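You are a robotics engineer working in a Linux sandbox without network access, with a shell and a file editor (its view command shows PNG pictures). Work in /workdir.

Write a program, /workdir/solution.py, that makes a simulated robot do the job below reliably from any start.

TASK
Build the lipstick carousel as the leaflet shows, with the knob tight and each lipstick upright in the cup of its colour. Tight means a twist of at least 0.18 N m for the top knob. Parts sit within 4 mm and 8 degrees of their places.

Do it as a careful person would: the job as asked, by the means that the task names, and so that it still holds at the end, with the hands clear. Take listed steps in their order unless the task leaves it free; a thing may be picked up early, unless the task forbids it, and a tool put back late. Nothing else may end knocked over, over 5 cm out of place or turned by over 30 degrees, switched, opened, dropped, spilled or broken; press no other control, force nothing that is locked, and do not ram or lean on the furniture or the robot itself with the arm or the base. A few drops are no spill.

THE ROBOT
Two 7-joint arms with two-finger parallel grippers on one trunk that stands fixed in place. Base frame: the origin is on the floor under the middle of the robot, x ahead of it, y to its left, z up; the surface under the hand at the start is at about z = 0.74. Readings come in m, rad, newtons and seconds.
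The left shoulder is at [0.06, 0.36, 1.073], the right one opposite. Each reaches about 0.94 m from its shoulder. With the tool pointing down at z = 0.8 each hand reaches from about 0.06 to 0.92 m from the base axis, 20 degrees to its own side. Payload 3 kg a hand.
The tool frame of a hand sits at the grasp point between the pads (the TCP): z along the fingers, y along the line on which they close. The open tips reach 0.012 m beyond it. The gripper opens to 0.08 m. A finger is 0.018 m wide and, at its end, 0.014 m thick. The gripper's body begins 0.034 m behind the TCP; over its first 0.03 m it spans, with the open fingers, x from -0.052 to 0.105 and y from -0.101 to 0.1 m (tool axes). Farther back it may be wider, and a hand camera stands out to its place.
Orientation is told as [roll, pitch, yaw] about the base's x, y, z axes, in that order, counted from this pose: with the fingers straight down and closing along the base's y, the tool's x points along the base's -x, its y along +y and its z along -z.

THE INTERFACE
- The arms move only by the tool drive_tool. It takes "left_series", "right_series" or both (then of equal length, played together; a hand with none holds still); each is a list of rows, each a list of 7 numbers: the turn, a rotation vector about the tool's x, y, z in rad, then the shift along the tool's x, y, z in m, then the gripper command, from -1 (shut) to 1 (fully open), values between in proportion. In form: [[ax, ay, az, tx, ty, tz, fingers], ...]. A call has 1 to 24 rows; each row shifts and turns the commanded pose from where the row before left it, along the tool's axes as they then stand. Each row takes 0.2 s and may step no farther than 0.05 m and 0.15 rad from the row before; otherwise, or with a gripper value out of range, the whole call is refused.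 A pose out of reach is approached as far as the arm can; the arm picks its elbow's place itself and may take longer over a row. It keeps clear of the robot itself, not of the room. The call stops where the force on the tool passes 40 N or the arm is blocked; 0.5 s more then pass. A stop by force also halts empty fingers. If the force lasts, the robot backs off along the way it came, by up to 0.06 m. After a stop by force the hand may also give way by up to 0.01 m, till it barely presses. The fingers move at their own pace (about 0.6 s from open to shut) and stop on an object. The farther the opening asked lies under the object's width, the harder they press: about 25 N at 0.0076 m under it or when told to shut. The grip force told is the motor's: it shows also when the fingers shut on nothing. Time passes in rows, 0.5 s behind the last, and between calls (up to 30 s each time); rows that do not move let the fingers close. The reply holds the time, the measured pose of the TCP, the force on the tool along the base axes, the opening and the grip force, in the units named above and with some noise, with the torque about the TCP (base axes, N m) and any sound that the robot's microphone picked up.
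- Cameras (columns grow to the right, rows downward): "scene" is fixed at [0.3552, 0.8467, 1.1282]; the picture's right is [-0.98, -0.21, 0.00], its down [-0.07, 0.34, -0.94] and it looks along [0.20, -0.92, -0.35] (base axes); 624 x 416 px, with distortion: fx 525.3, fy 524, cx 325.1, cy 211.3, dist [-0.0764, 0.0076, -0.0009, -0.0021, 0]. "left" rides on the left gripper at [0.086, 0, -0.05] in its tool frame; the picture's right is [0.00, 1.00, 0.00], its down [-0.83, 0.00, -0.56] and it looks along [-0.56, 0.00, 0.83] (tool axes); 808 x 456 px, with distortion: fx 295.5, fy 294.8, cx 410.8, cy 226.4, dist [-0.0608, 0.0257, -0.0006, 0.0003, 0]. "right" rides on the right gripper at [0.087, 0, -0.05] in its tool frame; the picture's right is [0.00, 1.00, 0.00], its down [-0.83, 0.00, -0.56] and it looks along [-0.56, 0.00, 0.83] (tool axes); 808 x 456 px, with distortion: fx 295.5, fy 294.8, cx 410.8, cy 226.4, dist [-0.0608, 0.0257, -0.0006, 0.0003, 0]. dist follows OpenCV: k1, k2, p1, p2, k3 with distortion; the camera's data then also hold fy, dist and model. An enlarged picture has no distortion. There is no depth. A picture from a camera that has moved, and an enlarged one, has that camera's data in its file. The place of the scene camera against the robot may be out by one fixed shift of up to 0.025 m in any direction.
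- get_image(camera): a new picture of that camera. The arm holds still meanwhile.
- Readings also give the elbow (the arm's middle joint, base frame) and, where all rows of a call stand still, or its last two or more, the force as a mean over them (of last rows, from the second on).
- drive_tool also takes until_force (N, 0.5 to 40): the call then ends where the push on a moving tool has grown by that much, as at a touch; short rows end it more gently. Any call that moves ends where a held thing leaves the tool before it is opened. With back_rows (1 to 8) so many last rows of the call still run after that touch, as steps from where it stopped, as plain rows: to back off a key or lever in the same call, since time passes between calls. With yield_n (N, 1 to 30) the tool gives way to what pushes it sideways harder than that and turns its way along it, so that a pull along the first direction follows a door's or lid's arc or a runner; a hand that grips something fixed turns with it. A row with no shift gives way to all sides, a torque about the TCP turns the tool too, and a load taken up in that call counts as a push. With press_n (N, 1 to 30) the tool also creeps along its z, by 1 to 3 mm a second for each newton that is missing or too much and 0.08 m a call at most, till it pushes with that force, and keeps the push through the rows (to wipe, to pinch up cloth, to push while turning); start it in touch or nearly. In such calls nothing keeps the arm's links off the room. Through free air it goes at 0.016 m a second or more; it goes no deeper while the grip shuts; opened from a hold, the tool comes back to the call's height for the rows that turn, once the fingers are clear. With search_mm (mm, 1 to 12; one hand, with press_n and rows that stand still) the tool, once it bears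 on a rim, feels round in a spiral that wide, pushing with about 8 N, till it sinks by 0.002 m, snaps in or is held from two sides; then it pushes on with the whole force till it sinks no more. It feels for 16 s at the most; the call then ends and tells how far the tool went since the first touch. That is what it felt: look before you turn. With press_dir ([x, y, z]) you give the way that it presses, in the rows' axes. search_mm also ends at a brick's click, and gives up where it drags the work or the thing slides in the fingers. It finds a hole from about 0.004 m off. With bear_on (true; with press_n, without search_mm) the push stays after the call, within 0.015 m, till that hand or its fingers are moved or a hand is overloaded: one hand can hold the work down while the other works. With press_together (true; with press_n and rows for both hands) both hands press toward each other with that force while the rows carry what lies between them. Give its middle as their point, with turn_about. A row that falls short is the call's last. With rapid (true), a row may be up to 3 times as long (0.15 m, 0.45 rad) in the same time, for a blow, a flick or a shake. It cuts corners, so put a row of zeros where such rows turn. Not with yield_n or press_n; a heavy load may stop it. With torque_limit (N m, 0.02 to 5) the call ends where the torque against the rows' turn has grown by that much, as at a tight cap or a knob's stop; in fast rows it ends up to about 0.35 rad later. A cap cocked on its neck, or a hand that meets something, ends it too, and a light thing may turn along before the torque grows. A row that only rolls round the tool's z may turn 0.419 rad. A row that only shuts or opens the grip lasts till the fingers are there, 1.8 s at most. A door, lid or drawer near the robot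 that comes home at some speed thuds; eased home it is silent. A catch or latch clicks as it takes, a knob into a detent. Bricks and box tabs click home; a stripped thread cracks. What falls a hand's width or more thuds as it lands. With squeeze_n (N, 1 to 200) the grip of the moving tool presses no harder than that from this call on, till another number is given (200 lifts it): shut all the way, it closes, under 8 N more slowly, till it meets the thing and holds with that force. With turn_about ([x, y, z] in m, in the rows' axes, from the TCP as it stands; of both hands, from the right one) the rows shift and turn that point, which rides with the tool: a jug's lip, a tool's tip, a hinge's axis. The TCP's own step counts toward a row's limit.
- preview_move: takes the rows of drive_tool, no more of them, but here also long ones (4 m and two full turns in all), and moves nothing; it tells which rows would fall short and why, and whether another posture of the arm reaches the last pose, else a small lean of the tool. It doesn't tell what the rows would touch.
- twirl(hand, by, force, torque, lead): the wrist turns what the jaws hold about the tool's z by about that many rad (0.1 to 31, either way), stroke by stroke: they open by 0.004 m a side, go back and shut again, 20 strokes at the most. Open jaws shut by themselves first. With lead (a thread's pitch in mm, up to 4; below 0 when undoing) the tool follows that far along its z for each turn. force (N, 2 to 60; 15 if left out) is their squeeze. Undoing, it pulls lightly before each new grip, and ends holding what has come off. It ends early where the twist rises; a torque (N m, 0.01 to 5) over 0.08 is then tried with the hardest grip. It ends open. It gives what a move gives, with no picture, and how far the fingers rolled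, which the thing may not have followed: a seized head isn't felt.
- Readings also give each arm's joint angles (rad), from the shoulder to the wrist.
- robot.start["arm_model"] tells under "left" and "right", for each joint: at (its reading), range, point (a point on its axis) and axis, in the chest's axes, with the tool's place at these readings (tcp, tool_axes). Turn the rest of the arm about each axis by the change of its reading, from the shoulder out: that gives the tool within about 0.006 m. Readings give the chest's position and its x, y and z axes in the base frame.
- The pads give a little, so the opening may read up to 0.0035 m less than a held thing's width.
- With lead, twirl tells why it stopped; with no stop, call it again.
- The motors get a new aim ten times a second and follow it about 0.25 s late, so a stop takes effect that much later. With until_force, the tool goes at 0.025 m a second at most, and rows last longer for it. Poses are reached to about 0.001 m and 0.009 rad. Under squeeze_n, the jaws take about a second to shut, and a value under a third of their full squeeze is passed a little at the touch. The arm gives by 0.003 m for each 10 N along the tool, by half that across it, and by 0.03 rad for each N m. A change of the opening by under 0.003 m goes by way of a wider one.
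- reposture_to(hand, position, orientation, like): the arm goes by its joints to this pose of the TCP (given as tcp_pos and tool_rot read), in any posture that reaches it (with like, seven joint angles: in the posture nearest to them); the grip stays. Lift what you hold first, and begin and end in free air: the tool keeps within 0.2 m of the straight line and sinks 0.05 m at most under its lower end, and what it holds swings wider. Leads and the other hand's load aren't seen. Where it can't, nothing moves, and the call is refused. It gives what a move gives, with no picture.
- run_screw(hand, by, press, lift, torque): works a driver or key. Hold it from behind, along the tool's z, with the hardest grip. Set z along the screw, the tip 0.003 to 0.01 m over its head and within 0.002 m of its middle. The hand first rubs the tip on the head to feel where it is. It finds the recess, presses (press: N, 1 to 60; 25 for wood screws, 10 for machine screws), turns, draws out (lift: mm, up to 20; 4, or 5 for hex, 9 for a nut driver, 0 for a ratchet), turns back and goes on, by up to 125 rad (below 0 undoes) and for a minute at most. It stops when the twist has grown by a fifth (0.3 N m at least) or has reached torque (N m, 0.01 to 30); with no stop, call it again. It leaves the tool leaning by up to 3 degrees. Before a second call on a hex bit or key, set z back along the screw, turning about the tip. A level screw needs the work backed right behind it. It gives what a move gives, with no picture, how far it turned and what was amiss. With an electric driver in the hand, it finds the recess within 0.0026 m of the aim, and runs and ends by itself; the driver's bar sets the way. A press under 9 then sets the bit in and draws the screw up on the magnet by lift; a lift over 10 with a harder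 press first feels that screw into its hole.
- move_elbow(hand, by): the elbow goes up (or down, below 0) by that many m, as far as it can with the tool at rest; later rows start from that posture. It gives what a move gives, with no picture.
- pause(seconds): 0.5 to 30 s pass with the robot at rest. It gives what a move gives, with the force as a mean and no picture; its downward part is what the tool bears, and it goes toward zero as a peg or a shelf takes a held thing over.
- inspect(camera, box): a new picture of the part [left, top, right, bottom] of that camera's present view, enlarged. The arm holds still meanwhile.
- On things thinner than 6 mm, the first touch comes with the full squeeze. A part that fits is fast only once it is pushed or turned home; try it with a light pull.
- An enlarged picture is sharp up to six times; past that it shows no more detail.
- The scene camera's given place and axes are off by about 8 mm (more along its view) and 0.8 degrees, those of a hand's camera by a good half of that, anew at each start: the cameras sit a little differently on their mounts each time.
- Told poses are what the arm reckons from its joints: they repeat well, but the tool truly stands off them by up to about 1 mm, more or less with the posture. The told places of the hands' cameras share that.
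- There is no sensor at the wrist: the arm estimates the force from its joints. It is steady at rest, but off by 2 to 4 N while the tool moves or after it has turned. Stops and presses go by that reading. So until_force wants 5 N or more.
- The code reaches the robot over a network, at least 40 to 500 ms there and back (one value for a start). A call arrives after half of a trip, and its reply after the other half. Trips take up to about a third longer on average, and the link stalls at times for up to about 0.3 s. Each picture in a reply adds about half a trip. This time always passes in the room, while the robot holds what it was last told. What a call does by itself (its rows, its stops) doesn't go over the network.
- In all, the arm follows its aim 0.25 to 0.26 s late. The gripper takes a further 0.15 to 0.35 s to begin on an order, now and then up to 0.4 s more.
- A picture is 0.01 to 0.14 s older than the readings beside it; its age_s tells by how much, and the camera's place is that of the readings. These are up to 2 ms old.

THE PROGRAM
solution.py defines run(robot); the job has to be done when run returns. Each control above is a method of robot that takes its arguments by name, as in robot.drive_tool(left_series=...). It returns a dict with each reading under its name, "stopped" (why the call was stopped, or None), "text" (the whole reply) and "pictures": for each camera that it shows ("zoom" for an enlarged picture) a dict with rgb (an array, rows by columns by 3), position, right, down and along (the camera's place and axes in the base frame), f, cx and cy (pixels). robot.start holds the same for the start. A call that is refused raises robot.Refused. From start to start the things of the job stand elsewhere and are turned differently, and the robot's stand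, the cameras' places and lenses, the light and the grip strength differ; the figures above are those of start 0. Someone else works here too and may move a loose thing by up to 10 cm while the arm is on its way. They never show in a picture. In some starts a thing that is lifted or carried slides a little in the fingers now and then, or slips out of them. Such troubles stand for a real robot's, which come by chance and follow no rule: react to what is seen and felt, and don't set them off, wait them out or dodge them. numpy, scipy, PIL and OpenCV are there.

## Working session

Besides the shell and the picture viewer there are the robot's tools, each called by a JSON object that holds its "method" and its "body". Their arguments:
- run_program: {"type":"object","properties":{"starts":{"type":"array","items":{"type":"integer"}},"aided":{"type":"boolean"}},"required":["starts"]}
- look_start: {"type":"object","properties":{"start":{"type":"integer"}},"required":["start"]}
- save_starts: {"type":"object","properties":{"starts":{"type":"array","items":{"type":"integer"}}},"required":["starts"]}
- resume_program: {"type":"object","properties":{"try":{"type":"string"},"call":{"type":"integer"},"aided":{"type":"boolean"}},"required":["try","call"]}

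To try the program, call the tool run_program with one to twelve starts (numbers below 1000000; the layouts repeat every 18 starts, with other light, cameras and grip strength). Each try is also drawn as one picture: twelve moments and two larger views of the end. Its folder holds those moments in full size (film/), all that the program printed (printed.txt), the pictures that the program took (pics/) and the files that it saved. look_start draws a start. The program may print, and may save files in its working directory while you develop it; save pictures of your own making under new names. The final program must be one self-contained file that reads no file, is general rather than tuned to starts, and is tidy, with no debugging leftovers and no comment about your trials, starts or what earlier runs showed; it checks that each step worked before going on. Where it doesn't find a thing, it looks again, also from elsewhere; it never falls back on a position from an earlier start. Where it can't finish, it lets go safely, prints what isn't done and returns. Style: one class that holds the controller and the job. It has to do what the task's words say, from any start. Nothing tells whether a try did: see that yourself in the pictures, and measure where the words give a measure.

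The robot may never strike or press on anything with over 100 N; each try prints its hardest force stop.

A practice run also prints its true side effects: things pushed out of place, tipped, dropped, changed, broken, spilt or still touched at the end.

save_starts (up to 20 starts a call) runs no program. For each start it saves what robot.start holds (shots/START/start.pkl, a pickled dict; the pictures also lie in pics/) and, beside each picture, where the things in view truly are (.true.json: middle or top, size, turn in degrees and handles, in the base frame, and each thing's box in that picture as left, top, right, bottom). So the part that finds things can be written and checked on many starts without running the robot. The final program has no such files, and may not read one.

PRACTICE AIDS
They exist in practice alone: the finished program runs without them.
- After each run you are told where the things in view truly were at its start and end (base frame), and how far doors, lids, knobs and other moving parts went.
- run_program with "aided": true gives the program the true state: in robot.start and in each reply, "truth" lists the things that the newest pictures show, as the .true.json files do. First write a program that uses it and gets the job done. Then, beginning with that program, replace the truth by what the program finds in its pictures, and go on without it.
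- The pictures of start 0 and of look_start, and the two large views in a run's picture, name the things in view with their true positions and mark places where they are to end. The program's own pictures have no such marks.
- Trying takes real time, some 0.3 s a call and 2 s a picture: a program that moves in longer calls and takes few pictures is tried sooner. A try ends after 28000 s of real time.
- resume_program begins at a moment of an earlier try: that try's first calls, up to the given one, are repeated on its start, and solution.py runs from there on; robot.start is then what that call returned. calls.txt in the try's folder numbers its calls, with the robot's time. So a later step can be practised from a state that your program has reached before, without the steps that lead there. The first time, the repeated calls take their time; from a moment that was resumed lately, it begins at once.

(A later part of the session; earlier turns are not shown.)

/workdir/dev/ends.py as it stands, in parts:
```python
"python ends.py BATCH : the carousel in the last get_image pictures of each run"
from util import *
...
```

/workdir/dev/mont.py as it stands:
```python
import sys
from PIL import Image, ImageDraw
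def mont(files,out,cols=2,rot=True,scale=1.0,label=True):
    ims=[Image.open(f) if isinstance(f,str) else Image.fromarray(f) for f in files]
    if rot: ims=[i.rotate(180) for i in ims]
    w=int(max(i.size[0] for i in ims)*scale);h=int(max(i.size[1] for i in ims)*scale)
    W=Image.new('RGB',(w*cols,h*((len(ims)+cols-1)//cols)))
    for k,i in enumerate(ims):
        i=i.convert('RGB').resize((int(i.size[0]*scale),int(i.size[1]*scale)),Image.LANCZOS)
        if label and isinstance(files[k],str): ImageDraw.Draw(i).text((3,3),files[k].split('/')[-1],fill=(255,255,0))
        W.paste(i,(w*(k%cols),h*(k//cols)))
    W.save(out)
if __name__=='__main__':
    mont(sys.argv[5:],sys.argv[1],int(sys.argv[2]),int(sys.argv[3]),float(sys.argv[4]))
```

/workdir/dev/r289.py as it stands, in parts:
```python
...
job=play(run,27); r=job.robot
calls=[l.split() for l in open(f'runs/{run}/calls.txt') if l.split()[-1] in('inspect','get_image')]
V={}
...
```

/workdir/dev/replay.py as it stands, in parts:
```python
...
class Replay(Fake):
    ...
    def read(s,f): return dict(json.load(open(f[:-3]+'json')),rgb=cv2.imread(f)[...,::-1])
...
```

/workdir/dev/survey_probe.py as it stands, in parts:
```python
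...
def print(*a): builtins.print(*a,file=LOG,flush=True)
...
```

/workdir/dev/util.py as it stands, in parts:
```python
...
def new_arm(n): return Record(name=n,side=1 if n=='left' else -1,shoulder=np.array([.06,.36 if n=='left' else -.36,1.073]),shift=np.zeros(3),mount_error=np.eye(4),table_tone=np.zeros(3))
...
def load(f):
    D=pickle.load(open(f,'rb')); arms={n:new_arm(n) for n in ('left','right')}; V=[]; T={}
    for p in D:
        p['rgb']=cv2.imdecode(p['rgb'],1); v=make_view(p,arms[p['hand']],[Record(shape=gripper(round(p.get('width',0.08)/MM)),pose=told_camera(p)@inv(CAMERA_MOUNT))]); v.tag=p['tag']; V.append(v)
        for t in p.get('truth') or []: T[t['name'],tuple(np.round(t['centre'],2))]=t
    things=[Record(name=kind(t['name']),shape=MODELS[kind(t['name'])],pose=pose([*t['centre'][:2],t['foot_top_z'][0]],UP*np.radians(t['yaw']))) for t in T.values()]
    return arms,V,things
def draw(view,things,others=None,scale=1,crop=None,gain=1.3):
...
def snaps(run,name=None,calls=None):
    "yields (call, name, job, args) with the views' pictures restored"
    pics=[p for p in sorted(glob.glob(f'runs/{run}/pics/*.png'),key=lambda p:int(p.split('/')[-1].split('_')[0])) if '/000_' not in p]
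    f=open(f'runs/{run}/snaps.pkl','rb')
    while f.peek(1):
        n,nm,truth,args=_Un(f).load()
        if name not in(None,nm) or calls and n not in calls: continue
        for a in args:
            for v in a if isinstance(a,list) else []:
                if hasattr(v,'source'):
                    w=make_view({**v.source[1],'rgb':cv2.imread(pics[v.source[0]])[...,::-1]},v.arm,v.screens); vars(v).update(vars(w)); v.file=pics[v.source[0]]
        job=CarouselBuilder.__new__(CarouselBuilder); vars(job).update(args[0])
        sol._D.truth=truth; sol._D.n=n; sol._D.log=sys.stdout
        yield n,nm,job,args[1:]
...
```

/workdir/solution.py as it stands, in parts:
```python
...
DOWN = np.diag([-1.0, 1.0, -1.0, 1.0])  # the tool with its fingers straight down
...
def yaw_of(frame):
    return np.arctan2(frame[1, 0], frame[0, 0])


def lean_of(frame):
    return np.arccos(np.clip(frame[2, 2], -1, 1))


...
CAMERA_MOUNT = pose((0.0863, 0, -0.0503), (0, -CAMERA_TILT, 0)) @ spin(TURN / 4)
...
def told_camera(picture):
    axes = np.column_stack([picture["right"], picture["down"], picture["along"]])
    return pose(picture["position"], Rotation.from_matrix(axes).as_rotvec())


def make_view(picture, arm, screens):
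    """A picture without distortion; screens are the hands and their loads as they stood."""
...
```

```bash
cd /workdir && cat dev/ends.py && python dev/ends.py 034 && cp my/a.png my/ends034.png && cmp solution.py runs/034_start321/solution.py && echo same
cat > dev/r5.py <<'E'
from util import *
ims=[]
B={321:(.293,-.098),309:(.623,.118),307:(.493,.134),324:(.641,-.056),308:(.469,.111),311:(.662,.037),314:(.587,-.082),315:(.571,-.021),319:(.675,.044),322:(.597,.023),323:(.674,.022)}
for s,b in B.items():
    run=f'034_start{s}'
    F=[p for p in sorted(glob.glob(f'runs/{run}/pics/*.png'),key=lambda p:int(p.split('/')[-1].split('_')[0])) if '/000_' not in p]
    f=F[-2]; p=dict(json.load(open(f[:-3]+'json')),rgb=cv2.imread(f)[...,::-1]); v=make_view(p,new_arm('left'),[])
    im=draw(v,[],[],2,(np.array([*b,.84]),400)).copy(); cv2.putText(im,str(s),(5,25),0,.8,(255,255,0),2); ims.append(im)
mont(ims,'my/last034.png',4,False,1)
for s in (309,321,323):
    run=f'034_start{s}'
    F=[p for p in sorted(glob.glob(f'runs/{run}/pics/*.json'),key=lambda p:int(p.split('/')[-1].split('_')[0])) if '/000_' not in p]
    C=[l.split() for l in open(f'runs/{run}/calls.txt') if l.split()[-1] in('inspect','get_image')]
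    print(s)
    for k,(f,c) in enumerate(zip(F,C)):
        if k>12 and any(x[-1]=='get_image' for x in C[k:k+5]) and k<len(C)-8:
            T=told_camera(json.load(open(f)))@inv(CAMERA_MOUNT); print(' ',c[0],c[1],f.split('/')[-1],T[:3,3],round(np.degrees(yaw_of(T@DOWN))),round(np.degrees(lean_of(T@DOWN))))
E
python dev/r5.py
```

```text
"python ends.py BATCH : the carousel in the last get_image pictures of each run"
from util import *
ims=[]
for d in sorted(glob.glob(f'runs/{sys.argv[1]}_*')):
    pics=[p for p in sorted(glob.glob(f'{d}/pics/*.png'),key=lambda p:int(p.split('/')[-1].split('_')[0]))]
    im=cv2.imread(pics[-2])[...,::-1]; im=cv2.resize(im[130:370,290:530][::-1,::-1],None,fx=1.55,fy=1.55,interpolation=cv2.INTER_CUBIC)
    im=np.ascontiguousarray(np.clip(im*1.25,0,255).astype(np.uint8)); cv2.putText(im,d.split('start')[1],(4,18),0,.6,(255,255,0),2); ims.append(im)
mont(ims,'my/a.png',4,False,1)
same
309
  239 549.6 277_zoom.json [0.638 0.094 0.996] -55 15
  240 550.2 278_zoom.json [ 0.639 -0.282  1.032] 90 15
  242 556.1 280_zoom.json [0.638 0.097 0.957] 39 0
  243 556.8 281_zoom.json [ 0.639 -0.282  1.032] 90 15
  253 582.5 292_left.json [0.607 0.203 1.079] -74 0
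  255 586.2 294_left.json [0.533 0.141 1.082] -23 0
  257 590.0 296_left.json [0.54  0.043 1.082] 29 0
321
  31 79.7 038_zoom.json [0.299 0.086 0.767] -50 0
  39 95.2 048_right.json [ 0.184 -0.079  0.979] -10 0
  42 99.3 052_right.json [ 0.237 -0.146  0.993] 42 8
  45 103.3 056_right.json [ 0.297 -0.172  0.992] 93 8
  48 109.4 060_left.json [0.306 0.16  0.991] -94 9
  50 112.1 062_left.json [0.244 0.136 0.992] -43 8
  53 119.1 066_left.json [0.19  0.068 0.978] 9 0
323
```

View /workdir/my/last034.png

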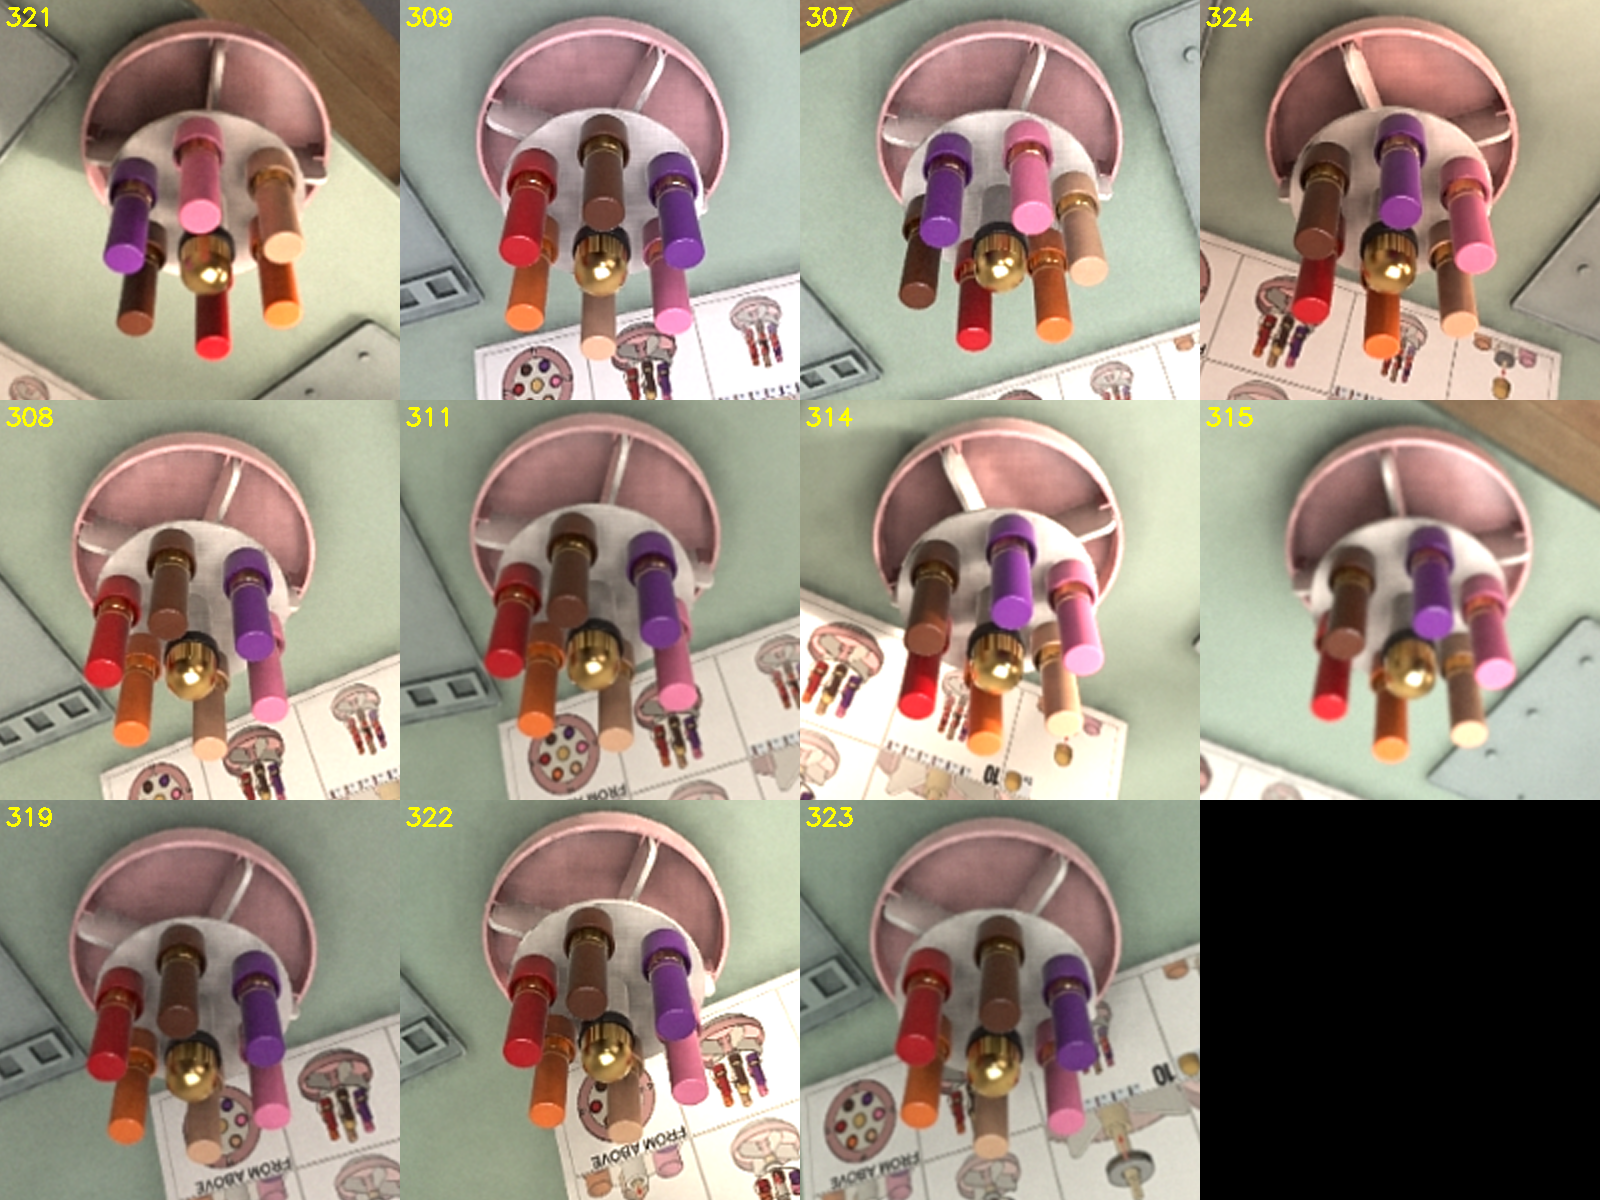

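View /workdir/my/ends034.png

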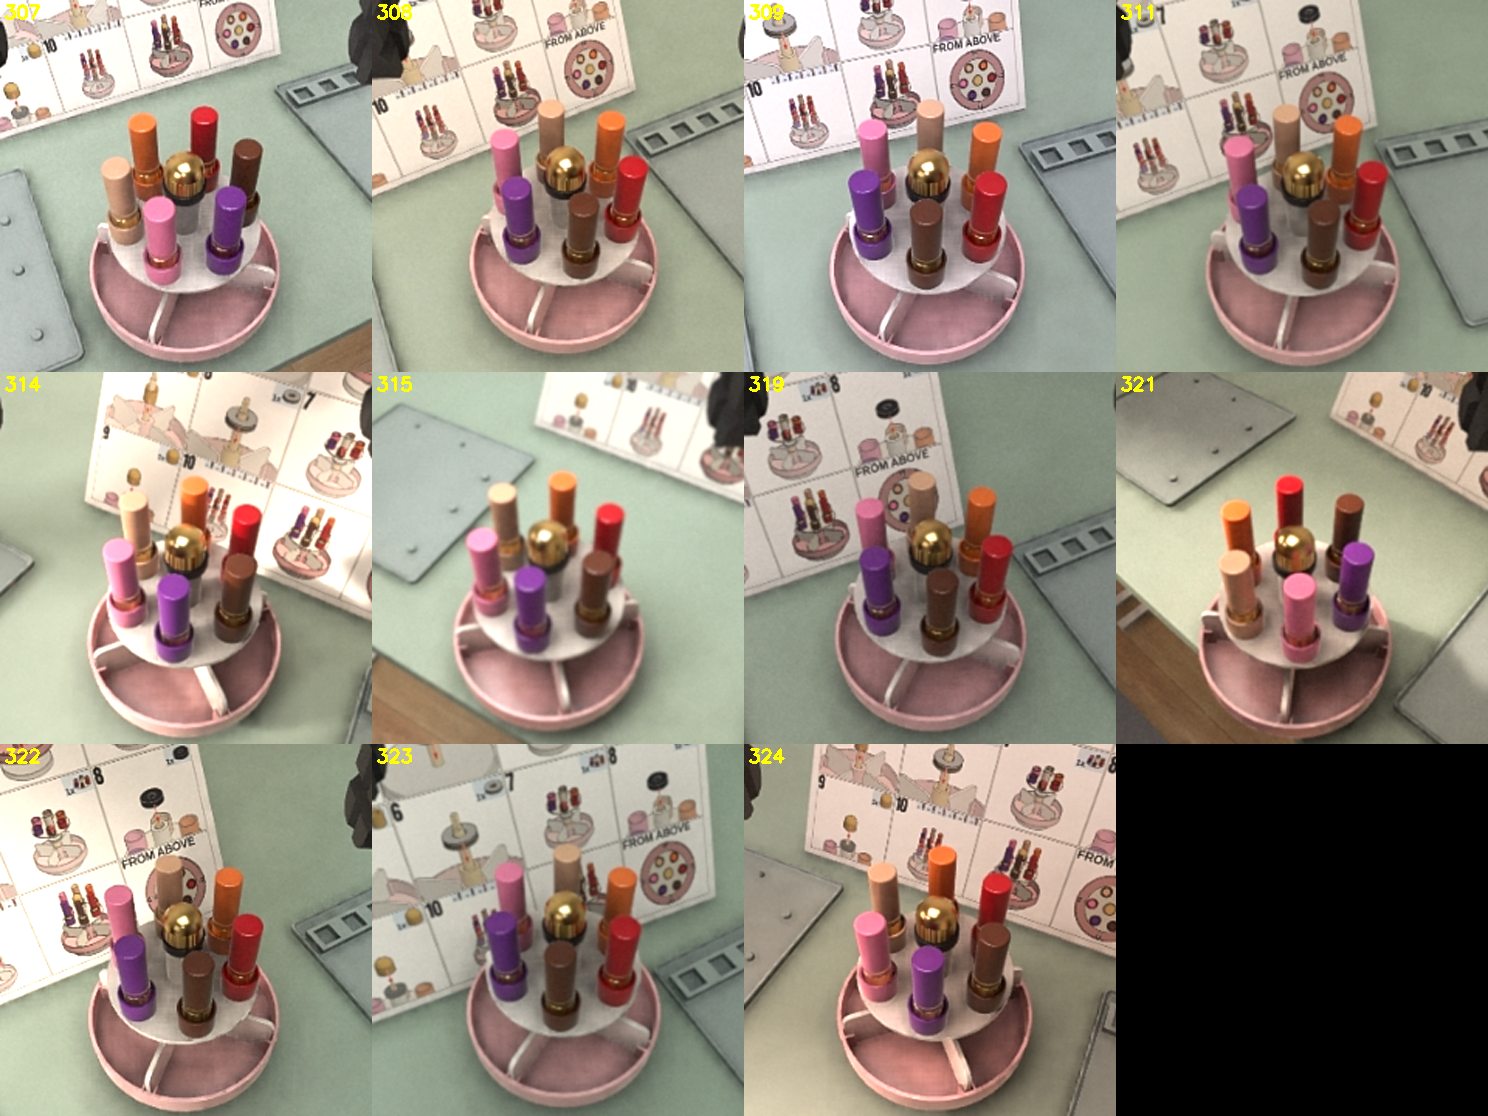

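```bash
cd /workdir && cmp solution.py dev/final_v9.py && echo identical && python3 -c "import ast;t=ast.parse(open('solution.py').read());print([n.name for n in t.body if isinstance(n,ast.ClassDef)], 'run' in [n.name for n in t.body if isinstance(n,ast.FunctionDef)])" && grep -nE "open\(|pickle|truth|imwrite|\.save\(" solution.py | head
```

```text
identical
['CarouselBuilder'] True
```

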